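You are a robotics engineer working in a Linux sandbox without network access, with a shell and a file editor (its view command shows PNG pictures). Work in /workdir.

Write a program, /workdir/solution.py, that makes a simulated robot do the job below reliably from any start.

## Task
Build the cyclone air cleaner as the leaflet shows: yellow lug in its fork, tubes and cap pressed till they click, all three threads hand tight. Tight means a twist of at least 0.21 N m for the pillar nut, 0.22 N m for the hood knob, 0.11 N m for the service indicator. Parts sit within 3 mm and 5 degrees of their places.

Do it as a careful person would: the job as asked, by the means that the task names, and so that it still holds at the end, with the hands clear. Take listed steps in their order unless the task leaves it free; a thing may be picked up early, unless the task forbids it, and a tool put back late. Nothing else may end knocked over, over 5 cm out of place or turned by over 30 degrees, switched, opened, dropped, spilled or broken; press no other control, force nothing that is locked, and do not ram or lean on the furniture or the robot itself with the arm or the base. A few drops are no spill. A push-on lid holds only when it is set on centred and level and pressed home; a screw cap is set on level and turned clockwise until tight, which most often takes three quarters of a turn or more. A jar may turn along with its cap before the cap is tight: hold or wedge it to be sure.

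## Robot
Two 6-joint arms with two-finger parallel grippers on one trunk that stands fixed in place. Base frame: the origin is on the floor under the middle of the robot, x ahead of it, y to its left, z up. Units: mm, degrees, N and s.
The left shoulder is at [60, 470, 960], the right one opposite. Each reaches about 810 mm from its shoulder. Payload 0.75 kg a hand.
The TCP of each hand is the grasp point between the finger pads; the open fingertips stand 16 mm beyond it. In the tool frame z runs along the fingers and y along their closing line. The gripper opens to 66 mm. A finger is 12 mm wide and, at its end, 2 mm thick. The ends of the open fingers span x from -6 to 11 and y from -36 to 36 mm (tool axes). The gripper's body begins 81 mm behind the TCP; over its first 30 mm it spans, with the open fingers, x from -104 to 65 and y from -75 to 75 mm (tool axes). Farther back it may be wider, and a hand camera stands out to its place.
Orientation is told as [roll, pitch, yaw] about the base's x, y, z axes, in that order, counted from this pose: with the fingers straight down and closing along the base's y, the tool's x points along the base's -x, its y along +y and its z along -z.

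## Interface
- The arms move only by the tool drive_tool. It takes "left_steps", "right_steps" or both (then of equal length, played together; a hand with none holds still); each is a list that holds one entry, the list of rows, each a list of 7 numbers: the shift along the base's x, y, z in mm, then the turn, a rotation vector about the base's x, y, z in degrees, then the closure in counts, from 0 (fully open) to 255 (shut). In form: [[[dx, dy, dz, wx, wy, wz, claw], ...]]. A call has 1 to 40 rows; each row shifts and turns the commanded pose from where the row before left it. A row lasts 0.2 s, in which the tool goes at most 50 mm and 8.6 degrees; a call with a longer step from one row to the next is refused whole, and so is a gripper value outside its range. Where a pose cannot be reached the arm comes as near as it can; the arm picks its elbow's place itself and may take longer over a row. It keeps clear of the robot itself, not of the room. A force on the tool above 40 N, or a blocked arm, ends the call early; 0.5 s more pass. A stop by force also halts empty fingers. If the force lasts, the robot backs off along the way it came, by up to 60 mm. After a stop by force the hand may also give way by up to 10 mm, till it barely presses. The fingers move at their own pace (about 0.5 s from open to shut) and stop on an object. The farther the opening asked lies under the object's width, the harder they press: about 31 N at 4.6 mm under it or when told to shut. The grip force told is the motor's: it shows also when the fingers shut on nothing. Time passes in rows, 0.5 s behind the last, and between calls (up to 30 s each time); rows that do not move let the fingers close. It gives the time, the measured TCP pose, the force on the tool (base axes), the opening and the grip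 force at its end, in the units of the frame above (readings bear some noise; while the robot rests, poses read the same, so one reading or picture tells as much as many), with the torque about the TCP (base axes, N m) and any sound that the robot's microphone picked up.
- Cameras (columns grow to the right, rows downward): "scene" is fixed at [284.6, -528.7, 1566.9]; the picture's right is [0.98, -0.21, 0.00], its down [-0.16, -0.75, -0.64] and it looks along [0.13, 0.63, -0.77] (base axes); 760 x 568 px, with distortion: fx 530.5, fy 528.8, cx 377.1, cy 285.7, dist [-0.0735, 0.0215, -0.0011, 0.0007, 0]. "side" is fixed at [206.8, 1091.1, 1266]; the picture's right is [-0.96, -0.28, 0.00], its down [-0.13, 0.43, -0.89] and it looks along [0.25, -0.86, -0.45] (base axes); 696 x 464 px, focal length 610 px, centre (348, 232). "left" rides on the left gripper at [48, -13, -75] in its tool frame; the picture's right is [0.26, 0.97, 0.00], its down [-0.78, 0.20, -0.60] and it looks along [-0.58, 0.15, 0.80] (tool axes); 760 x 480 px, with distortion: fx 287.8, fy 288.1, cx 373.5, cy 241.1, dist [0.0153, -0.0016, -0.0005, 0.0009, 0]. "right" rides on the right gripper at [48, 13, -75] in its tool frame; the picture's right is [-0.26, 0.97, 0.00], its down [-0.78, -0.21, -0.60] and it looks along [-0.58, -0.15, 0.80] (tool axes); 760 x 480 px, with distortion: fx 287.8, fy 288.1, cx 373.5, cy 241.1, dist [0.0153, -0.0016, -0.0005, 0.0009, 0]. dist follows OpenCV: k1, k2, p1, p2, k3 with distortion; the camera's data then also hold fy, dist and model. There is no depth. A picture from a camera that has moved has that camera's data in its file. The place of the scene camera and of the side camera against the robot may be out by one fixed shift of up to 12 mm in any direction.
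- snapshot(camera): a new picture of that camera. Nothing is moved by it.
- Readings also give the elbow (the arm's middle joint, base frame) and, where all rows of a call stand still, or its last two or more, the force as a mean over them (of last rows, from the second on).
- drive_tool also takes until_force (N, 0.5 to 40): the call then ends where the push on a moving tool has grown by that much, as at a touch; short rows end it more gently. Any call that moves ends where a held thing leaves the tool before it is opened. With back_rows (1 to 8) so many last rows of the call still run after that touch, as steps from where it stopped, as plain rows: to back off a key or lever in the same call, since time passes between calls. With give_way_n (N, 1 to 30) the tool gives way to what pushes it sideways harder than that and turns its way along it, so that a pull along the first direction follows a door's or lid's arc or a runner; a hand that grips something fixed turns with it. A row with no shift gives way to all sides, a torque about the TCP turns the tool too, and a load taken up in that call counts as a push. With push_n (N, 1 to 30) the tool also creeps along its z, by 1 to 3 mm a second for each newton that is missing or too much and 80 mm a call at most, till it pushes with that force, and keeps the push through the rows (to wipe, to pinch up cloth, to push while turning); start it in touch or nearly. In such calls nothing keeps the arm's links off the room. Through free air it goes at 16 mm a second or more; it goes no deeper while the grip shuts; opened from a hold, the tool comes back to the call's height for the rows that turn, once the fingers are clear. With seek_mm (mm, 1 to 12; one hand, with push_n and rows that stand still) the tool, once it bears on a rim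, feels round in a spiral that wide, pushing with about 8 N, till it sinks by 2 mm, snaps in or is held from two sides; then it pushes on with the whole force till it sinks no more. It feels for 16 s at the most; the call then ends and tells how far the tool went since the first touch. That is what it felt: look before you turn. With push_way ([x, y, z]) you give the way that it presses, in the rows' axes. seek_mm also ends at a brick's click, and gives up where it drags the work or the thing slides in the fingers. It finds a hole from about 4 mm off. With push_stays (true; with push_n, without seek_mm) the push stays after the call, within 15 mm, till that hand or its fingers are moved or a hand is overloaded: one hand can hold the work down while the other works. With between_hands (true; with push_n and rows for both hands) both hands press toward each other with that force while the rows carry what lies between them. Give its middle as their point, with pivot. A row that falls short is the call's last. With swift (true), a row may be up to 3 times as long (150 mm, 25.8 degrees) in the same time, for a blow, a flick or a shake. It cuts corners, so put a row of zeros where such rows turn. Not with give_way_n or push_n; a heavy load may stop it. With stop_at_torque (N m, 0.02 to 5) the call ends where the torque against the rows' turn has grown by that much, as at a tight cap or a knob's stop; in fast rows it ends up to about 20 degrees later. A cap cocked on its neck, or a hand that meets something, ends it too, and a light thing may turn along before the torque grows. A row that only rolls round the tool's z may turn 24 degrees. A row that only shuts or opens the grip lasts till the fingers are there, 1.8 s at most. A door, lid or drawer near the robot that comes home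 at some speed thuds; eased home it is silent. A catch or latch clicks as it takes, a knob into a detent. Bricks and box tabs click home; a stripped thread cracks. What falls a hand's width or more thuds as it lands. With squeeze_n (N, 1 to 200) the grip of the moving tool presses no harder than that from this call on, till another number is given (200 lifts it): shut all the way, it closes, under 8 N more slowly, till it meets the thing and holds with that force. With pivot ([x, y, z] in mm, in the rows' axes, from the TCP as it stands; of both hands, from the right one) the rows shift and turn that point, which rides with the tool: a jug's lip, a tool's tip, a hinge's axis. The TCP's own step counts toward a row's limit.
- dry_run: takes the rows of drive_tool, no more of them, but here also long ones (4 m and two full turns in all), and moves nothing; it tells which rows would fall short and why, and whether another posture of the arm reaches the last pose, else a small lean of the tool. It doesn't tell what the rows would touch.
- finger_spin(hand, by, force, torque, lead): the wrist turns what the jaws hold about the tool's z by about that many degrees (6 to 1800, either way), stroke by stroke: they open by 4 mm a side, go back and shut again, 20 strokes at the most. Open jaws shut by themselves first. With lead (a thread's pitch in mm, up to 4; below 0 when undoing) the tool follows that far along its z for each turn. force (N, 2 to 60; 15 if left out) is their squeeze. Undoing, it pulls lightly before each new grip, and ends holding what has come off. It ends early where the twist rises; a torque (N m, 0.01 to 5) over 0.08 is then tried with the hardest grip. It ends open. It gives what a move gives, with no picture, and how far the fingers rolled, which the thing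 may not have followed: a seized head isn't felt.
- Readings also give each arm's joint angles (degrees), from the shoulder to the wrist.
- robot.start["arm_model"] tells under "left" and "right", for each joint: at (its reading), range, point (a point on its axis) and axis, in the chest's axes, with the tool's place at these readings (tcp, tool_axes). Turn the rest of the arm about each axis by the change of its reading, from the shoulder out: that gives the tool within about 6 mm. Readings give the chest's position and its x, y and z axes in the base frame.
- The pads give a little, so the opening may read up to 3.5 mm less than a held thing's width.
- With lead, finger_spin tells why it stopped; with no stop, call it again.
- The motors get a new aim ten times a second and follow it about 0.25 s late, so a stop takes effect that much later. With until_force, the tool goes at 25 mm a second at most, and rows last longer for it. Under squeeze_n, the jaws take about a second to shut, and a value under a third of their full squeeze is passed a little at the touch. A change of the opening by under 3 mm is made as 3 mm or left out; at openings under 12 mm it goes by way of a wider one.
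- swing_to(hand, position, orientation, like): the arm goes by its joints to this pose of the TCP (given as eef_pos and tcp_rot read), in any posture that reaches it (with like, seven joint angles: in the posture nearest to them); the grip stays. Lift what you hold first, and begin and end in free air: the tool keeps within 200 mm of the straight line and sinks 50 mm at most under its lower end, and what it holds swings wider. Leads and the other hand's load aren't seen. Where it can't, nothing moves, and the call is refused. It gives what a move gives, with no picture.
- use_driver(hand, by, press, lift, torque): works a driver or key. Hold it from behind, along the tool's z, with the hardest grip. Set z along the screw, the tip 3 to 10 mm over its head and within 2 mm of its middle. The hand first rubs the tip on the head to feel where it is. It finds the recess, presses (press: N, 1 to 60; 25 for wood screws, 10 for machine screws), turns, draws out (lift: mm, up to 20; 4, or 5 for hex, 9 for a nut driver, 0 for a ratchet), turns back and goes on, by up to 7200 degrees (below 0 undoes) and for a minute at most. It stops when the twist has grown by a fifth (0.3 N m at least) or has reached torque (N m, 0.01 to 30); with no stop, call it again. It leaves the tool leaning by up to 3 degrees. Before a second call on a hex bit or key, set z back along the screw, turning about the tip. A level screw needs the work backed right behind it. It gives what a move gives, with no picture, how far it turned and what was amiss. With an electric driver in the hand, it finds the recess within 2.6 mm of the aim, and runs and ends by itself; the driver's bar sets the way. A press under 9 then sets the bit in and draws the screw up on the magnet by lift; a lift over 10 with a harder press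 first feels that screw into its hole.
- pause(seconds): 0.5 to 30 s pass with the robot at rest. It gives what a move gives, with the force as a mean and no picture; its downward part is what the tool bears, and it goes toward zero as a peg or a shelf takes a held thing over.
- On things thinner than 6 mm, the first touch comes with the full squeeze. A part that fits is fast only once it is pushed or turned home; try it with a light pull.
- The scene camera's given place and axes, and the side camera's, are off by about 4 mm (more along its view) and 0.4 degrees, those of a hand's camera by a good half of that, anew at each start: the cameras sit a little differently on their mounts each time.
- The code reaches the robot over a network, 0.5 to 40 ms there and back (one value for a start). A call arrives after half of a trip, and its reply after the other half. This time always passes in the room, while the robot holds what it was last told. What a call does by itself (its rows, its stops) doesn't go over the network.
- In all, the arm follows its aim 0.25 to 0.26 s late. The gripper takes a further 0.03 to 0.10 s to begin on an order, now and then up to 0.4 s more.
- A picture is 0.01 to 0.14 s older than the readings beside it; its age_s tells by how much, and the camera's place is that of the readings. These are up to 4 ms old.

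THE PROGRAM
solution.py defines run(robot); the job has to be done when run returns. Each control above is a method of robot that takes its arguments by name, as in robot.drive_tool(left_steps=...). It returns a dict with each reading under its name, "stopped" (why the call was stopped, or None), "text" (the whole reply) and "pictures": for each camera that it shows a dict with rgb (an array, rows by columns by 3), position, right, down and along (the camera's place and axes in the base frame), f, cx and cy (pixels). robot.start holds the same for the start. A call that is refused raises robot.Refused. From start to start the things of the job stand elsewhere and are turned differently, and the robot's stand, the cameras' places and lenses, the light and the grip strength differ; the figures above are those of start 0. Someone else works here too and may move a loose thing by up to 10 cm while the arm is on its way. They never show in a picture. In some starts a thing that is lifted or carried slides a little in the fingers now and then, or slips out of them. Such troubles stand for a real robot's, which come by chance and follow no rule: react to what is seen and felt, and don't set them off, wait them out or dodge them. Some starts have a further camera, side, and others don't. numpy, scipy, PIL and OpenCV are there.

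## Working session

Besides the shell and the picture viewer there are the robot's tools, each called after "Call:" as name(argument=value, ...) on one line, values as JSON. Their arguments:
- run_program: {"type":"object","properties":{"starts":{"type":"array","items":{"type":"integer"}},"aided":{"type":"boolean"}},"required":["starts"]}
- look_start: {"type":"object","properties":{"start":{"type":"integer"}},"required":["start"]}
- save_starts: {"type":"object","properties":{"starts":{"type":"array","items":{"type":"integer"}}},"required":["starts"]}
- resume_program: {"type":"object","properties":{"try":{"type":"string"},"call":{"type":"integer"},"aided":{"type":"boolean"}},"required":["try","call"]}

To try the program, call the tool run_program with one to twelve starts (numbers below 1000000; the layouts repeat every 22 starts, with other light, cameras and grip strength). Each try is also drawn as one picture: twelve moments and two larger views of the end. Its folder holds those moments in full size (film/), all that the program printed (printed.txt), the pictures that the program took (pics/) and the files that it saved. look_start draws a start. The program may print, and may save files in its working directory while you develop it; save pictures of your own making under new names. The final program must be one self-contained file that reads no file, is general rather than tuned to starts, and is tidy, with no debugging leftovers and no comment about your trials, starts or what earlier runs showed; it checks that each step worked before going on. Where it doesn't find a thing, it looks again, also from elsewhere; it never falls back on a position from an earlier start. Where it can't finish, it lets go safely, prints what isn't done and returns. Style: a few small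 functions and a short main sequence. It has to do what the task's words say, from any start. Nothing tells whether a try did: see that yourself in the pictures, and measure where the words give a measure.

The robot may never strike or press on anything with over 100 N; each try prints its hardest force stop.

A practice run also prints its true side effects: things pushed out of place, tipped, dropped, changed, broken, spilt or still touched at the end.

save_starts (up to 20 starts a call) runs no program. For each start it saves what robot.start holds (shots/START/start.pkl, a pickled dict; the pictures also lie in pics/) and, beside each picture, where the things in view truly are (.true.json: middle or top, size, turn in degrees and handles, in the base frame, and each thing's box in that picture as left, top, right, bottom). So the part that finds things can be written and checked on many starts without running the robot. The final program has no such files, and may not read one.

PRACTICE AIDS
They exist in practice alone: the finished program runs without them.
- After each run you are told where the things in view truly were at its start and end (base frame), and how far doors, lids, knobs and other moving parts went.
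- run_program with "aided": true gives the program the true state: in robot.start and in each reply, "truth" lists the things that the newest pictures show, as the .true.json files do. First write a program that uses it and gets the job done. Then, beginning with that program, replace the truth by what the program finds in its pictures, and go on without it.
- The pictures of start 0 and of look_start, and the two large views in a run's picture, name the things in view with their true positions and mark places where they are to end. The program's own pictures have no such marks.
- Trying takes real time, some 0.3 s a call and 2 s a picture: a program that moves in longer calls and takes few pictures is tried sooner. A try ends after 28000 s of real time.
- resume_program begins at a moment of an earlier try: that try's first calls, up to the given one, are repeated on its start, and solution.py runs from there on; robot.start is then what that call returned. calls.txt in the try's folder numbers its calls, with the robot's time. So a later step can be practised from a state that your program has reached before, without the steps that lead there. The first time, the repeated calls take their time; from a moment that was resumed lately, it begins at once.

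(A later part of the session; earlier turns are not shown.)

Call:
resume_program(try="011_start0", call=91, aided=true)

```text
start 0: the program ran to its end; ended at 139 s after 8 calls; force stops 0; side effects: none; picture: runs/012_start0/film.png
truly, at the start (base frame, mm): cleaner canister middle [602.0, 262.0, 794.0], turned 57.0 degrees; safety element middle [514.0, 507.0, 769.0], turned -169.0 degrees; main element middle [487.0, 630.0, 782.0], turned 91.0 degrees; sealing washer middle [394.0, -118.0, 765.0], turned -81.0 degrees; cyclone head middle [647.0, 532.0, 786.0], turned -97.0 degrees; rain hood middle [607.0, -1.0, 758.0], turned -87.0 degrees; pillar nut middle [621.0, -179.0, 751.0], turned -130.0 degrees; hood knob middle [505.0, -251.0, 751.0], turned 6.0 degrees; service indicator middle [330.0, -194.0, 754.0], turned 91.0 degrees; transit cap middle [397.0, -257.0, 747.0], turned 86.0 degrees; swirl tube middle [346.0, 214.0, 752.0], turned -68.0 degrees; swirl tube middle [409.0, 343.0, 752.0], turned -57.0 degrees; swirl tube middle [366.0, 115.0, 752.0], turned 45.0 degrees; swirl tube middle [346.0, 328.0, 752.0], turned -101.0 degrees; swirl tube middle [422.0, 236.0, 753.0], turned 178.0 degrees; swirl tube middle [394.0, 286.0, 753.0], turned 44.0 degrees
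truly, at the end (base frame, mm): cleaner canister middle [539.0, 311.0, 794.0], turned 60.0 degrees; safety element middle [514.0, 507.0, 769.0], turned -169.0 degrees; main element middle [487.0, 630.0, 782.0], turned 91.0 degrees; sealing washer middle [394.0, -118.0, 765.0], turned -81.0 degrees; cyclone head middle [647.0, 532.0, 786.0], turned -97.0 degrees; rain hood middle [607.0, -1.0, 758.0], turned -87.0 degrees; pillar nut middle [621.0, -179.0, 751.0], turned -130.0 degrees; hood knob middle [505.0, -251.0, 751.0], turned 6.0 degrees; service indicator middle [330.0, -194.0, 754.0], turned 91.0 degrees; transit cap middle [336.0, -327.0, 747.0], turned 80.0 degrees; swirl tube middle [346.0, 214.0, 752.0], turned -68.0 degrees; swirl tube middle [409.0, 343.0, 752.0], turned -57.0 degrees; swirl tube middle [366.0, 115.0, 752.0], turned 45.0 degrees; swirl tube middle [346.0, 328.0, 752.0], turned -101.0 degrees; swirl tube middle [405.0, 235.0, 752.0], turned -165.0 degrees; swirl tube middle [394.0, 286.0, 753.0], turned 44.0 degrees
 "solution.py", line 1147, in run
    try: main(b)
         ~~~~^^^
  File "solution.py", line 1164, in main
    g=fetch(b,'cap',(110.5,0,61));bring(b,A,g,6);rel(A,g)
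  File "solution.py", line 1158, in fetch
    if m[0]==np.inf: set_aside(b,p);m=best_move(b,A,p,o,(tilt(o@DOWN)/20)**2,G,0)
                     ~~~~~~~~~^^^^^
  File "solution.py", line 1074, in set_aside
    take(bench, arm, part, grip)
    ~~~~^^^^^^^^^^^^^^^^^^^^^^^^
  File "solution.py", line 1027, in take
    raise Trouble(f"the {part.kind} is not between the fingers")
<run_path>.Trouble: the cap is not between the fingers
```

```bash
cd /workdir/runs/012*; pwd; grep -v '^   #.*gap [0-9.]* *$' trace.txt | grep -v ' view '; tail -2 calls.txt
```

```text
/workdir/runs/012_start0
ASIDE cap [ 398.1 -254.8  745.6] tilt 1.7 yaw -0.0 q 0.60 right cost 7.1 lean 15 [415.8  36.3 755.9]
hover cap [ 398.2 -252.8  745.6] tilt 1.7 yaw -0.0 q 0.00 moved [ 0.1  1.9 -0. ] TRUE cap [336.0, -327.0, 747.0] yaw 80.0 tilt 0
Traceback (most recent call last):
  File "solution.py", line 1147, in run
    try: main(b)
         ~~~~^^^
  File "solution.py", line 1164, in main
    g=fetch(b,'cap',(110.5,0,61));bring(b,A,g,6);rel(A,g)
  File "solution.py", line 1158, in fetch
    if m[0]==np.inf: set_aside(b,p);m=best_move(b,A,p,o,(tilt(o@DOWN)/20)**2,G,0)
                     ~~~~~~~~~^^^^^
  File "solution.py", line 1074, in set_aside
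    take(bench, arm, part, grip)
    ~~~~^^^^^^^^^^^^^^^^^^^^^^^^
  File "solution.py", line 1027, in take
    raise Trouble(f"the {part.kind} is not between the fingers")
<run_path>.Trouble: the cap is not between the fingers

98 137.4 s drive_tool
99 138.5 s drive_tool
```

```bash
cd /workdir/dev; wc -l src/*.py *.py; cat src/10_geometry.py src/20_shapes.py
```

```text
   135 src/10_geometry.py
   134 src/20_shapes.py
   169 src/30_vision.py
   135 src/40_arm.py
    86 src/50_calibrate.py
   143 src/55_find.py
   141 src/60_bench.py
   134 src/70_handle.py
    17 an1.py
    88 c0.py
    19 cam.py
     7 col.py
    72 dbg.py
    29 dims.py
    25 e.py
    17 e1.py
    10 e2.py
    11 e3.py
     9 ed.py
    47 fit1.py
    24 fit2.py
    26 fit3.py
    62 fit4.py
    10 kin.py
    22 lg.py
  1081 lib.py
    46 meas.py
     9 mk.py
    10 plot.py
    30 selv.py
    50 sfm.py
    50 sv.py
    11 t1.py
    13 t2.py
    11 t3.py
     8 t_cal.py
    16 t_find.py
    20 x1.py
    23 x2.py
    36 x3.py
    12 x4.py
     5 x5.py
    26 x6.py
    54 xlib.py
  3083 total
"""Builds the cyclone air cleaner: survey the bench, then fetch, fit and check each part in the leaflet's order.

Lengths are in mm, angles in degrees, and poses are 4x4 matrices in the base frame.
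"""
import itertools
from dataclasses import dataclass, field

import cv2
import numpy as np
from numpy.linalg import inv, norm
from scipy.optimize import least_squares
from scipy.spatial.transform import Rotation

UP = np.array([0.0, 0.0, 1.0])


class Trouble(Exception):
    """A step did not go as it should."""


# ---------------------------------------------------------------- poses

def shift(x, y=None, z=None):
    """Translation by a vector or by three numbers; like the turns below, it takes arrays too."""
    v = np.asarray(x, float) if y is None else np.stack(np.broadcast_arrays(x, y, z), -1)
    pose = np.tile(np.eye(4), v.shape[:-1] + (1, 1))
    pose[..., :3, 3] = v
    return pose


def turn(axis, angle):
    a = np.radians(angle)
    i, j = {"x": (1, 2), "y": (2, 0), "z": (0, 1)}[axis]
    pose = np.tile(np.eye(4), np.shape(a) + (1, 1))
    pose[..., i, i] = pose[..., j, j] = np.cos(a)
    pose[..., j, i], pose[..., i, j] = np.sin(a), -np.sin(a)
    return pose


def twist(v):
    """The pose of three shifts and a rotation vector."""
    pose = shift(v[:3])
    pose[:3, :3] = cv2.Rodrigues(np.radians(np.array(v[3:], float)))[0]
    return pose


def between(a, b):
    """Shift and rotation vector, in base axes, that lead from pose a to pose b."""
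    return np.r_[b[:3, 3] - a[:3, 3], Rotation.from_matrix(b[:3, :3] @ a[:3, :3].T).as_rotvec(degrees=True)]


def moved(pose, step):
    """The pose after such a shift and turn."""
    return shift(pose[:3, 3]) @ twist(step) @ shift(-pose[:3, 3]) @ pose


def apply(pose, points):
    return np.asarray(points) @ np.swapaxes(pose[..., :3, :3], -1, -2) + pose[..., None, :3, 3]


def unit(v):
    return v / (norm(v, axis=-1, keepdims=True) + 1e-9)


def bearing(v):
    return np.degrees(np.arctan2(v[..., 1], v[..., 0]))


def tilt(pose):
    return np.degrees(np.arccos(np.clip(pose[..., 2, 2], -1, 1)))


def wrap(angle):
    return (angle + 180) % 360 - 180


def grid(*axes):
    """All combinations of the given values, one to a row."""
    return np.stack(np.meshgrid(*axes, indexing="ij"), -1).reshape(-1, len(axes)).astype(float)


# ---------------------------------------------------------------- kinematics (side is -1 for left, 1 for right)

DOWN = turn("y", 180)
UPPER_ARM, FOREARM, HAND = (59.55, 0, 300), 300, 199.8
REACH = 597
JOINT_LOW, JOINT_HIGH = np.array([[-100, -40, 15, -150, -98, -168], [100, 67, 165, 150, 121, 168]])


def shoulder(side):
    return np.array([60.0, -470.0 * side, 960.0])


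def links(side, q):
    """Frames of the upper arm, the forearm, the wrist and the tool."""
    q = np.moveaxis(np.asarray(q, float), -1, 0)
    upper = shift(shoulder(side)) @ turn("z", side * q[0]) @ turn("y", q[1])
    fore = upper @ shift(UPPER_ARM) @ turn("y", q[2])
    wrist = fore @ shift(0, 0, FOREARM) @ turn("z", side * q[3]) @ turn("y", q[4])
    return upper, fore, wrist, wrist @ shift(0, 0, HAND) @ turn("z", side * q[5])


def forward(side, q):
    return links(side, q)[3]


def inverse(side, pose, bend=1, reach=REACH):
    """Joint angles for tool poses, with the wrist bent down (1) or up (-1), and whether the arm can take them."""
    wrist = pose[..., :3, 3] - HAND * pose[..., :3, 2] - shoulder(side)
    far, upper = norm(wrist, axis=-1), norm(UPPER_ARM)
    d = np.clip(far, 100, upper + FOREARM - 0.5)
    kink = np.arctan2(UPPER_ARM[0], UPPER_ARM[2])
    lift = np.arccos((upper ** 2 + d ** 2 - FOREARM ** 2) / (2 * upper * d))
    q2 = np.degrees(np.arctan2(norm(wrist[..., :2], axis=-1), wrist[..., 2]) - lift - kink)
    q3 = np.degrees(np.arccos((d ** 2 - upper ** 2 - FOREARM ** 2) / (2 * upper * FOREARM)) + kink)
    m = turn("y", -q2 - q3) @ turn("z", -bearing(wrist)) @ pose
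    q = np.stack([side * bearing(wrist), q2, q3, side * bearing(bend * m[..., :2, 2]), bend * tilt(m),
                  side * bearing(bend * m[..., 2, :2] * [-1, 1])], -1)
    return q, (far < reach) & ((q > JOINT_LOW) & (q < JOINT_HIGH)).all(-1) & (abs(q[..., 4]) > 14)


def jacobian(side, q):
    """Shift and turn of the tool for one degree of each joint."""
    upper, fore, wrist, tool = (frame[:3] for frame in links(side, q))
    axes = np.array([side * UP, upper[:, 1], fore[:, 1], side * fore[:, 2], wrist[:, 1], side * tool[:, 2]])
    levers = tool[:, 3] - np.array([frame[:, 3] for frame in (upper, upper, fore, wrist, wrist, wrist)])
    return np.vstack([np.radians(np.cross(axes, levers)).T, axes.T])


def outward(side, point, lean=0, roll=0, sway=0):
    """Tool pose at a point, the fingers leaning away from the shoulder and swaying sideways."""
    facing = turn("z", bearing(np.asarray(point) - shoulder(side)))
    return shift(point) @ facing @ turn("x", sway) @ turn("y", -lean) @ turn("z", roll) @ DOWN




# ---------------------------------------------------------------- shapes of the parts

GREEN, PALE, DARK, RED, YELLOW, BLUE, BEIGE, GREY, PLEATS, HOLE = range(10)


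def drum(colour, low, high, radius, top=None, bore=0, at=(0, 0), half=(999, 999)):
    """A solid on a part's z axis: a cylinder or cone, which may be bored through or cut to a box."""
    top = top or radius
    return (*at, (low + high) / 2, *half, (high - low) / 2, (radius + top) / 2, (top - radius) / (high - low), bore, colour)


def block(colour, low, high, half, at=(0, 0), corner=0):
    return drum(colour, low, high, norm(half) - corner, at=at, half=half)


def hole(height, radius, at, depth=8):
    return drum(HOLE, height - depth, height + 0.05, radius, at=at)


TUBE_HOLES = apply(turn("z", np.arange(0, 360, 60)), [[46, 0, 0]])[:, 0, :2]
SHAPES = {name: np.array(solids, float) for name, solids in {
    "rack": [block(PALE, 0, 18, (65, 140)), *(hole(18, 11.5, at) for at in grid((-30, 30), (6, 58, 110))),
             hole(18, 15.6, (32, -50)), hole(18, 5.5, (32, -108)),
             drum(PALE, 18, 26, 7.5, at=(-32, -50)), drum(PALE, 26, 35, 3.5, at=(-32, -50))],
    "canister": [drum(DARK, 3, 84, 70, bore=65.5), drum(GREY, 3, 7.5, 65.5), drum(GREY, 7.5, 15, 18),
                 drum(GREY, 15, 108, 4), drum(YELLOW, 3, 44.5, 11, bore=6, at=(-112.5, 0)),
                 drum(DARK, 3, 61, 21, at=(110.5, 0)), hole(61, 17, (110.5, 0)), block(GREY, 0, 3, (140, 75), corner=6),
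                 *(block(YELLOW, 66, 87, (2.5, 4.5), (x, -76.5)) for x in (-10.5, 10.5))],
    "head": [drum(DARK, 0, 48, 70), drum(DARK, 48, 92, 13, bore=4.5), block(YELLOW, 1, 17, (6, 5), (0, -75)),
             *(hole(48, 11, at) for at in TUBE_HOLES)],
    "main element": [drum(BEIGE, 0, 6, 52), drum(PLEATS, 6, 60, 51), drum(BEIGE, 60, 66, 52), drum(BEIGE, 66, 84, 17, bore=4.5)],
    "hood": [drum(RED, 0, 18, 82, 62), drum(RED, 18, 36, 18, bore=4.5)],
    "safety element": [drum(BLUE, 0, 5, 26), drum(GREY, 5, 53, 25.5), drum(BLUE, 53, 58, 26, bore=4.5)],
    "cap": [drum(BLUE, 0, 14.7, 24.3)],
    "nut": [drum(YELLOW, 0, 20, 15, bore=4), drum(GREY, 20, 95, 3.5), drum(GREY, 95, 107, 3)],
    "indicator": [drum(YELLOW, 0, 8.5, 4.5), drum(DARK, 8.5, 20.5, 13.5), drum(YELLOW, 20.5, 33.5, 12.7),
                  drum(RED, 33.5, 38.2, 12.7), drum(DARK, 38.2, 43.2, 13.5), drum(DARK, 43.2, 45.2, 13.5, 11.5),
                  drum(RED, 45.2, 47.2, 5)],
    "washer": [drum(RED, 0, 5, 15, bore=4.7)],
    "knob": [drum(DARK, 0, 19, 18), drum(DARK, 19, 22, 18, 15)],
    "tube": [drum(PALE, 0, 1.3, 9.7, 11, bore=8.2), drum(PALE, 1.3, 12, 11, bore=8.2), drum(PALE, 12, 46, 13.5, bore=11)],
}.items()}


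def outside(solids, offsets):
    """How far points, given from each solid's middle, lie outside these solids."""
    half, (radius, slope, bore) = solids[:, 3:6], solids[:, 6:9].T
    beyond, r = abs(offsets) - half, np.hypot(offsets[..., 0], offsets[..., 1])
    wall = (r - radius - slope * offsets[..., 2]) / np.hypot(1, slope)
    return np.maximum.reduce([wall, np.where(bore > 0, bore - r, wall), *np.moveaxis(beyond, -1, 0)])


@dataclass(eq=False)
class Part:
    kind: str
    pose: np.ndarray
    quality: float = 0.0

    @property
    def solids(self):
        return SHAPES[self.kind]

    @property
    def height(self):
        return (self.solids[:, 2] + self.solids[:, 5]).max()

    @property
    def radius(self):
        return (norm(self.solids[:, :2], axis=1) + self.solids[:, 6] + abs(self.solids[:, 7]) * self.solids[:, 5]).max()

    @property
    def size(self):
        return np.hypot(self.radius, self.height / 2)

    @property
    def middle(self):
        return self.pose[:3, 3] + self.pose[:3, 2] * self.height / 2

    def distance(self, points):
        local = (points - self.pose[:3, 3]) @ self.pose[:3, :3]
        gaps, void = outside(self.solids, local[..., None, :] - self.solids[:, :3]), self.solids[:, -1] == HOLE
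        solid = gaps[..., ~void].min(-1)
        return np.maximum(solid, -gaps[..., void].min(-1)) if void.any() else solid

    def cast(self, eyes, rays):
        """How far each ray goes before it hits the part, and the colour there."""
        start = ((eyes - self.pose[:3, 3]) @ self.pose[:3, :3])[:, None] - self.solids[:, :3]
        way = (rays @ self.pose[:3, :3])[:, None] + 1e-7
        half, (radius, slope, bore, colour) = self.solids[:, 3:6], self.solids[:, 6:].T
        hits = [((-np.sign(way) * half - start) / way).max(-1)]
        for r, growth, sign in ((radius + slope * start[..., 2], slope * way[..., 2], -1), (bore, 0, 1)):
            a = (way[..., :2] ** 2).sum(-1) - growth ** 2
            b = (way * start)[..., :2].sum(-1) - r * growth
            c = (start[..., :2] ** 2).sum(-1) - r ** 2
            hits.append((sign * np.sqrt(np.maximum(b * b - a * c, 0)) - b) / a)
        hits = np.array(hits)
        hits = np.where((outside(self.solids, start + hits[..., None] * way) < 0.01) & (hits > 0), hits, np.inf).min(0)
        return hits.min(1), colour[hits.argmin(1)]

    def outline(self, eye):
        """Points on the rims and flanks of the part as seen from the eye, and the outline's direction at each."""
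        points, tangents = [], []
        eye = apply(inv(self.pose), eye)[0]
        pitch = 2 + self.size / 20
        for x, y, z, hx, hy, hz, radius, slope, bore, _ in self.solids:
            for r, dz in {(radius - slope * hz, -hz), (radius + slope * hz, hz), (bore, -hz), (bore, hz)}:
                if r > 0:
                    angle = np.linspace(0.1, 0.1 + 2 * np.pi, int(6 * r / pitch) + 9)
                    rim = np.c_[np.clip(r * np.cos(angle), -hx, hx), np.clip(r * np.sin(angle), -hy, hy), 0 * angle]
                    points.append(rim[1:] + [x, y, z + dz])
                    tangents.append(np.roll(rim[1:], -1, 0) - rim[:-1])
            sine = (radius + slope * (eye[2] - z)) / np.hypot(eye[0] - x, eye[1] - y)
            if abs(sine) < 1 and radius < hx and hz > 1.2:
                for angle in np.arctan2(eye[1] - y, eye[0] - x) + np.arccos(sine) * np.array([-1, 1]):
                    out = np.array([np.cos(angle), np.sin(angle), 0])
                    along = np.linspace(-hz, hz, int(2 * hz / pitch) + 3)[1:-1, None]
                    points.append([x, y, z] + radius * out + along * (UP + slope * out))
                    tangents.append(0 * along + UP + slope * out)
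        return apply(self.pose, np.vstack(points)), np.vstack(tangents) @ self.pose[:3, :3].T


def cast(parts, eyes, rays):
    """Distance to the first part on each ray and its colour; the bench's colour where there is none."""
    eyes, rays = np.broadcast_arrays(eyes, rays)
    depth, colour = np.full(len(rays), np.inf), np.full(len(rays), GREEN)
    for part in parts:
        k = np.flatnonzero(norm(np.cross(part.middle - eyes, rays), axis=1) < part.size)
        if len(k):
            far, shade = part.cast(eyes[k], rays[k])
            colour[k] = np.where(far < depth[k], shade, colour[k])
            depth[k] = np.minimum(far, depth[k])
    return depth, colour
```

```bash
cd /workdir/dev; cat src/30_vision.py src/40_arm.py
```

```text
# ---------------------------------------------------------------- pictures

MOUNTS = {"left": (48, -13, -75, -31.174, -23.975, 72.481), "right": (48, 13, -75, -25.718, -33.359, 100.843)}
# Cross sections of a finger in the tool frame: z, least and greatest x, inner and outer y counted from the pad.
FINGER = np.array([(16, -1.4, 8.6, 0, 2.5), (-40, -15, 20, 5, 21), (-56, -21, 27, 6, 30), (-81, -22, 27, 0, 42)])


def ramp(value, zero, one):
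    return np.clip((value - zero) / (one - zero), 0, 1)


def colour_table():
    """For every white-balanced colour, in steps of four, how well it passes for each of the parts' colours."""
    steps = np.arange(2, 256, 4)
    hue, vivid, bright = cv2.cvtColor(grid(steps, steps, steps)[None].astype(np.float32), cv2.COLOR_RGB2HSV)[0].T
    vivid = vivid * bright / (bright + 12)

    def near(centre, width):
        return ramp(abs(wrap(hue - centre)), width + 8, width - 4)

    green = near(150, 26) * ramp(vivid, 0.12, 0.22) * ramp(bright, 25, 60)
    grey = ramp(vivid, 0.36, 0.22) * (1 - green)
    beige = np.maximum(near(46, 18) * ramp(vivid, 0.05, 0.16) * ramp(bright, 50, 90), 0.8 * grey * ramp(bright, 160, 200))
    return np.stack([green, grey * ramp(bright, 60, 120), ramp(vivid, 0.45, 0.3) * (1 - green) * ramp(bright, 175, 115),
                     near(4, 16) * ramp(vivid, 0.28, 0.42), near(50, 20) * ramp(vivid, 0.28, 0.42),
                     near(215, 16) * ramp(vivid, 0.28, 0.42), beige, grey, 1 - green, 0.7 * (1 - green)], -1).reshape(64, 64, 64, -1).astype(np.float32)


COLOURS = colour_table()


class View:
    """A picture from a hand camera, white-balanced on the bench's green."""

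    def __init__(self, arm, picture):
        self.arm, self.read, self.gap = arm, arm.read, arm.gap
        self.rgb = np.asarray(picture["rgb"], np.uint8)
        self.focal = np.array([picture["f"], picture.get("fy", picture["f"])])
        self.centre = np.array([picture["cx"], picture["cy"]])
        self.lens = np.array(picture.get("dist", np.zeros(5)), float)
        self.locate()
        self.fingers = np.zeros(self.rgb.shape[:2] + (2,), np.uint8)
        for k, side in enumerate((-1, 1)):
            corners = np.vstack([grid(row[1:3], side * (row[3:] + self.gap / 2), row[:1]) for row in FINGER[:3]])
            outline = cv2.convexHull(self.project(apply(self.tool, corners)).astype(np.int32))
            mask = cv2.fillConvexPoly(np.zeros(self.rgb.shape[:2], np.uint8), outline, 1)
            self.fingers[..., k] = cv2.dilate(mask, np.ones((7, 7)))
        self.free = 1 - self.fingers.max(-1)
        seen = self.rgb[::4, ::4][self.free[::4, ::4] > 0]
        bench = seen[(seen[:, 1] > 1.15 * seen[:, 0]) & (seen[:, 1] > 1.03 * seen[:, 2]) & (seen[:, 1] > 80)]
        if len(bench) > 1500:
            arm.gain = [109, 165, 140] / np.median(bench, 0)
        self.gain, self.smooth = arm.gain, cv2.GaussianBlur(self.rgb, (0, 0), 0.7)

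    def colours(self, rgb):
        white = ramp(rgb.min(-1, keepdims=True).astype(np.float32), 215, 245)
        index = np.minimum(rgb * (white + (1 - white) * self.gain.astype(np.float32)), 255).astype(np.uint8) >> 2
        return COLOURS[index[..., 0], index[..., 1], index[..., 2]]

    def shows(self, points):
        """Which points are in the picture and not behind a finger."""
        pixels = self.project(points)
        sideways = ((points - self.tool[:3, 3]) @ self.tool[:3, 1])[..., None] * [-1, 1]
        behind = np.maximum(sideways, MOUNTS[self.arm.name][1] * np.array([-1, 1]) - 8) > self.gap / 2 + 2
        hidden = (behind & (sample(self.fingers, pixels) > 0)).any(-1)
        return ((pixels > 6) & (pixels < np.array(self.rgb.shape[1::-1]) - 7)).all(-1) & ~hidden

    def locate(self):
        self.tool = forward(self.arm.side, self.read + self.arm.offset)
        self.pose = self.tool @ self.arm.mount
        self.eye = self.pose[:3, 3]

    def sensitivity(self):
        """Shift and turn of this camera for a unit of each joint offset and mount error of both arms."""
        joints = jacobian(self.arm.side, self.read + self.arm.offset)
        joints[:3] += np.radians(np.cross(joints[3:].T, self.eye - self.tool[:3, 3])).T
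        own = np.c_[joints, np.kron(np.eye(2), self.tool[:3, :3])]
        return np.c_[own * (self.arm.side < 0), own * (self.arm.side > 0)]

    def project(self, points):
        x, y, z = np.moveaxis((points - self.eye) @ self.pose[:3, :3], -1, 0)
        z = np.maximum(z, 0.4 * np.hypot(x, y) + 1e-6)
        x, y, (k1, k2, p1, p2, k3) = x / z, y / z, self.lens
        r = x * x + y * y
        scale = 1 + r * (k1 + r * (k2 + r * k3)) + 2 * (p1 * y + p2 * x)
        scale = np.where(r < 3, scale, 1)
        return np.stack([x * scale + p2 * r, y * scale + p1 * r], -1) * self.focal + self.centre

    def rays(self, pixels):
        """Sight lines in the camera's own frame."""
        matrix = np.vstack([np.c_[np.diag(self.focal), self.centre], UP])
        flat = cv2.undistortPoints(np.array(pixels, float).reshape(-1, 1, 2), matrix, self.lens)[:, 0]
        return unit(np.c_[flat, np.ones(len(flat))])


def sample(image, pixels):
    """The image's values at pixel positions of any array shape; zero outside."""
    flat = pixels.reshape(-1, 2).astype(np.float32)
    rows = np.resize(flat, (len(flat) // 1024 + 1, 1024, 2))
    values = cv2.remap(image, rows, None, cv2.INTER_LINEAR).reshape((-1,) + image.shape[2:])
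    return values[:len(flat)].reshape(pixels.shape[:-1] + image.shape[2:])


def edges(view, part, others, reach):
    """Look for the part's outline up to `reach` mm from where it is expected.

    Gives the visible outline points, their normals in pixels per mm, the pixels to the best edge along each normal,
    how convincing that edge is, and how convincing it could be.
    """
    points, tangents = part.outline(view.eye)
    keep = view.shows(points)
    points, tangents = points[keep], tangents[keep]
    far, rays = norm(points - view.eye, axis=1), unit(points - view.eye)
    keep = cast([part, *others], view.eye, rays)[0] > far - 1.5
    points, normals = points[keep], unit(np.cross(rays, tangents))[keep]
    pixels = view.project(points)
    across = view.project(points + normals) - pixels
    scale = norm(across, axis=1, keepdims=True)
    a, b = (cast([part, *others], view.eye, unit(points + side * normals / scale - view.eye))[1] for side in (-1.5, 1.5))
    span = int(np.clip(reach * view.focal[0] / norm(part.middle - view.eye), 2, 24))
    steps = np.arange(-span - 2, span + 3)
    rgb = sample(view.smooth, pixels[:, None] + steps[:, None] * (across / scale)[:, None]).astype(np.float32)
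    slope = norm(rgb[:, 2:] - rgb[:, :-2], axis=-1)
    before, here, after = slope[:, :-2], slope[:, 1:-1], slope[:, 2:]
    n, like = np.arange(len(points)), view.colours(rgb)
    like_a, like_b = like[n, :, a], like[n, :, b]
    neutral = np.isin([a, b], (PALE, DARK, BEIGE, GREY, PLEATS, HOLE)).all(0)
    plain = (a == b) | neutral
    change = (like_a - like_b)[:, :-4] - (like_a - like_b)[:, 4:]
    own = np.where((a != GREEN)[:, None], like_a[:, :-4], like_b[:, 4:])
    fitting = np.where(plain[:, None], 0.1 + 0.4 * np.maximum(like_a[:, :-4], like_b[:, 4:]),
                       0.1 + 0.3 * own + 0.6 * np.clip(change / 1.6, 0, 1) * (0.3 + 0.7 * own))
    merit = fitting * here ** 2 / (here ** 2 + 200) * ((here >= before) & (here > after))
    best = (merit * np.exp(-0.5 * (steps[2:-2] / span) ** 2)).argmax(1)
    offset = best - span + ((after - before) / (2 * np.maximum(2 * here - before - after, 1e-3)))[n, best].clip(-1, 1)
    return points, normals * scale, offset, merit[n, best], np.where(plain, 0.5, 1)


def leverage(points, normals, centre):
    """Pixels by which outline points move for a shift and a turn about the centre."""
    return np.c_[normals, np.radians(np.cross(points - centre, normals))]


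def solve(slopes, offsets, weights, stiffness, drift, soft):
    """Robust least-squares step, held back by a prior of this stiffness from which the unknowns have drifted."""
    step = np.zeros(slopes.shape[1])
    for scale in (4, 2, 1.4, 1, 1, 1):
        pull = slopes.T * weights / (1 + ((offsets - slopes @ step) / (scale * soft)) ** 2) ** 2
        step = np.linalg.solve(pull @ slopes + stiffness, pull @ offsets - stiffness @ drift)
    return step


def fit(guess, views, others=(), spread=(30, 30, 1, 1, 1, 30), axes=np.eye(3), reaches=(8, 5, 3, 1.5, 1)):
    """Move a part till its outline lies on the pictures' edges; `spread` tells how far off it may be in these axes."""
    part = Part(guess.kind, guess.pose)
    frame = np.kron(np.eye(2), axes)
    stiffness, drift = frame / np.square(spread) @ frame.T, np.zeros(6)
    for reach in reaches:
        points, normals, offsets, merit, best = map(np.concatenate, zip(*(edges(v, part, others, reach) for v in views)))
        if len(points) < 12:
            return Part(guess.kind, guess.pose)
        slopes = leverage(points, normals, part.middle)
        soft = np.maximum(0.4 * reach * norm(normals, axis=1), 1.2)
        step = solve(slopes, offsets, merit, stiffness, drift, soft)
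        part.pose, drift = shift(part.middle) @ twist(step) @ shift(-part.middle) @ part.pose, drift + step
        part.quality = (merit * np.exp(-((offsets - slopes @ step) / soft) ** 2)).sum() / (best.sum() + 10 * len(views))
    return part


# ---------------------------------------------------------------- arms

def gravity(side, q, load=0.0):
    """Joint torques (N m) from the weight of the arm and of a load (kg)."""
    upper, fore, wrist, tool = links(side, q)
    axes = jacobian(side, q)[3:].T
    joints = np.array([frame[:3, 3] for frame in (upper, upper, fore, wrist, wrist, wrist)])
    masses = ((1, 0.8, joints[1:3].mean(0)), (2, 0.7, joints[2:4].mean(0)),
              (5, 0.9, apply(tool, [-5, 0, -110])[0]), (5, load, tool[:3, 3]))
    return sum((np.arange(6) <= last) * kg * (np.cross(at - joints, -0.00981 * UP) * axes).sum(1)
               for last, kg, at in masses)


class Arm:
    """One arm. `read` is what the motors tell, `q` the true joint angles, `aim` what the motors were told."""

    def __init__(self, robot, name):
        self.robot, self.name = robot, name
        self.side = 1 if name == "right" else -1
        self.error, self.gain = np.zeros(12), np.ones(3)
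        self.slack = np.zeros((3, 6))
        self.claw, self.load = 0.0, 0.0
        self.held, self.grasp = None, None
        self.home = inverse(self.side, outward(self.side, (270, -520 * self.side, 1080)))[0]
        self.update(robot.start)
        self.aim = self.read

    @property
    def offset(self):
        return self.error[:6]

    @property
    def mount(self):
        return moved(twist(MOUNTS[self.name]), self.error[6:])

    @property
    def q(self):
        return self.read + self.offset

    @property
    def pose(self):
        return forward(self.side, self.q)

    def update(self, reply):
        told = {key[len(self.name) + 1:]: value for key, value in reply.items() if key.startswith(self.name)}
        rough = np.delete(told["joint angles"], 2)
        tool = shift(told["eef_pos"])
        tool[:3, :3] = Rotation.from_euler("xyz", told["tcp_rot"], degrees=True).as_matrix()
        weight = np.array([1, 1, 1, 2, 2, 2])
        miss = between(forward(self.side, rough), tool @ DOWN) * weight
        slope = jacobian(self.side, rough) * weight[:, None]
        self.read = rough + np.linalg.solve(slope.T @ slope + 4 * np.eye(6), slope.T @ miss)
        self.gap = told["finger_gap"]
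        self.force = np.array(told.get("mean force", told["wrist_force"]))
        self.reply = reply
        return reply

    def friction(self, q):
        """Middle and half width of the band within which each joint rests off its aim."""
        torque = gravity(self.side, q, self.load)
        return torque * [0, 0.15, 0.135, 1.5, 0.7, 0], abs(torque) * [0, 0.1, 0.15, 0, 0, 0] + [0.22, 0, 0, 0.2, 0.3, 0.3]

    def within_reach(self, pose):
        """The pose, drawn in level towards the shoulder as far as the reach demands."""
        wrist = pose[:3, 3] - HAND * pose[:3, 2] - shoulder(self.side)
        excess = norm(wrist[:2]) - np.sqrt(max(REACH ** 2 - wrist[2] ** 2, 0))
        return shift(-max(excess, 0) * unit(wrist * [1, 1, 0])) @ pose

    def backed_off(self, pose, distance):
        return self.within_reach(pose @ shift(0, 0, -distance))

    def raised(self, q, rise):
        lifted = inverse(self.side, self.within_reach(shift(rise * UP) @ forward(self.side, q)))[0]
        return np.clip(q + wrap(lifted - q), JOINT_LOW, JOINT_HIGH)

    def swing(self, q):
        """Go by the joints to these true angles."""
        aim = q - self.offset - self.friction(q)[0]
        pose = forward(self.side, aim)
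        angles = Rotation.from_matrix((pose @ DOWN)[:3, :3]).as_euler("xyz", degrees=True)
        self.update(self.robot.swing_to(hand=self.name, position=pose[:3, 3].tolist(), orientation=angles.tolist(),
                                        like=np.insert(aim, 2, 0).tolist()))
        self.aim = aim

    def send(self, aims, **options):
        """Drive through a list of joint aims, a row for each."""
        rows = []
        for a, b in itertools.pairwise(forward(self.side, [self.aim, *aims])):
            step = between(a, b)
            pieces = int(max(norm(step[:3]) / 48, norm(step[3:]) / 8.3)) + 1
            rows += [[*(step / pieces).tolist(), self.claw]] * pieces
        for first in range(0, len(rows), 40):
            self.update(self.robot.drive_tool(**{self.name + "_steps": [rows[first:first + 40]]}, **options))
            if self.reply["stopped"]:
                self.aim = self.read
                return False
        self.aim = aims[-1]
        return True

    def glide(self, goal, step=30, rest=0, **options):
        """Move straight to a pose, leading each joint by its friction, and learn from what is left over."""
        start, q = self.pose, self.q
        way = between(start, goal)
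        count = int(max(norm(way[:3]) / step, norm(way[3:]) / 6)) + 1
        lead, sense, aims = self.aim - q, np.zeros(6, int), []
        for i in range(count):
            last, q = q, inverse(self.side, moved(start, way * (i + 1) / count), np.sign(q[4]))[0]
            q = last + wrap(q - last)
            sense = np.where(abs(q - last) > [0.04, 0.04, 0.06, 0.15, 0.1, 0.3], np.sign(q - last), sense).astype(int)
            sag, band = self.friction(q)
            lead = np.where(sense, sense * band - sag + self.slack[sense, range(6)] - self.offset, lead)
            aims.append(q + lead)
        arrived = self.send(aims + aims[-1:] * rest, **options)
        if arrived:
            self.slack[sense, range(6)] += np.clip(0.6 * (q - self.q), -0.3, 0.3) * abs(sense)
        return arrived

    def settle(self, goal, within=1.0, step=30):
        """Glide to a pose and correct until the tool is there."""
        for _ in range(6):
            if not self.glide(goal, step) or norm(between(self.pose, goal) * [1, 1, 0.7, 0.7, 0.7, 0.3]) < within:
                break

    def grip(self, gap, **options):
        self.claw = float(np.clip(255 * (1 - gap / 66), 0, 255))
        self.send([self.aim], **options)

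    def rest(self, seconds=0.5):
        self.update(self.robot.pause(seconds=seconds))

    def look(self):
        self.rest()
        return View(self, self.robot.snapshot(camera=self.name)["pictures"][self.name])
```

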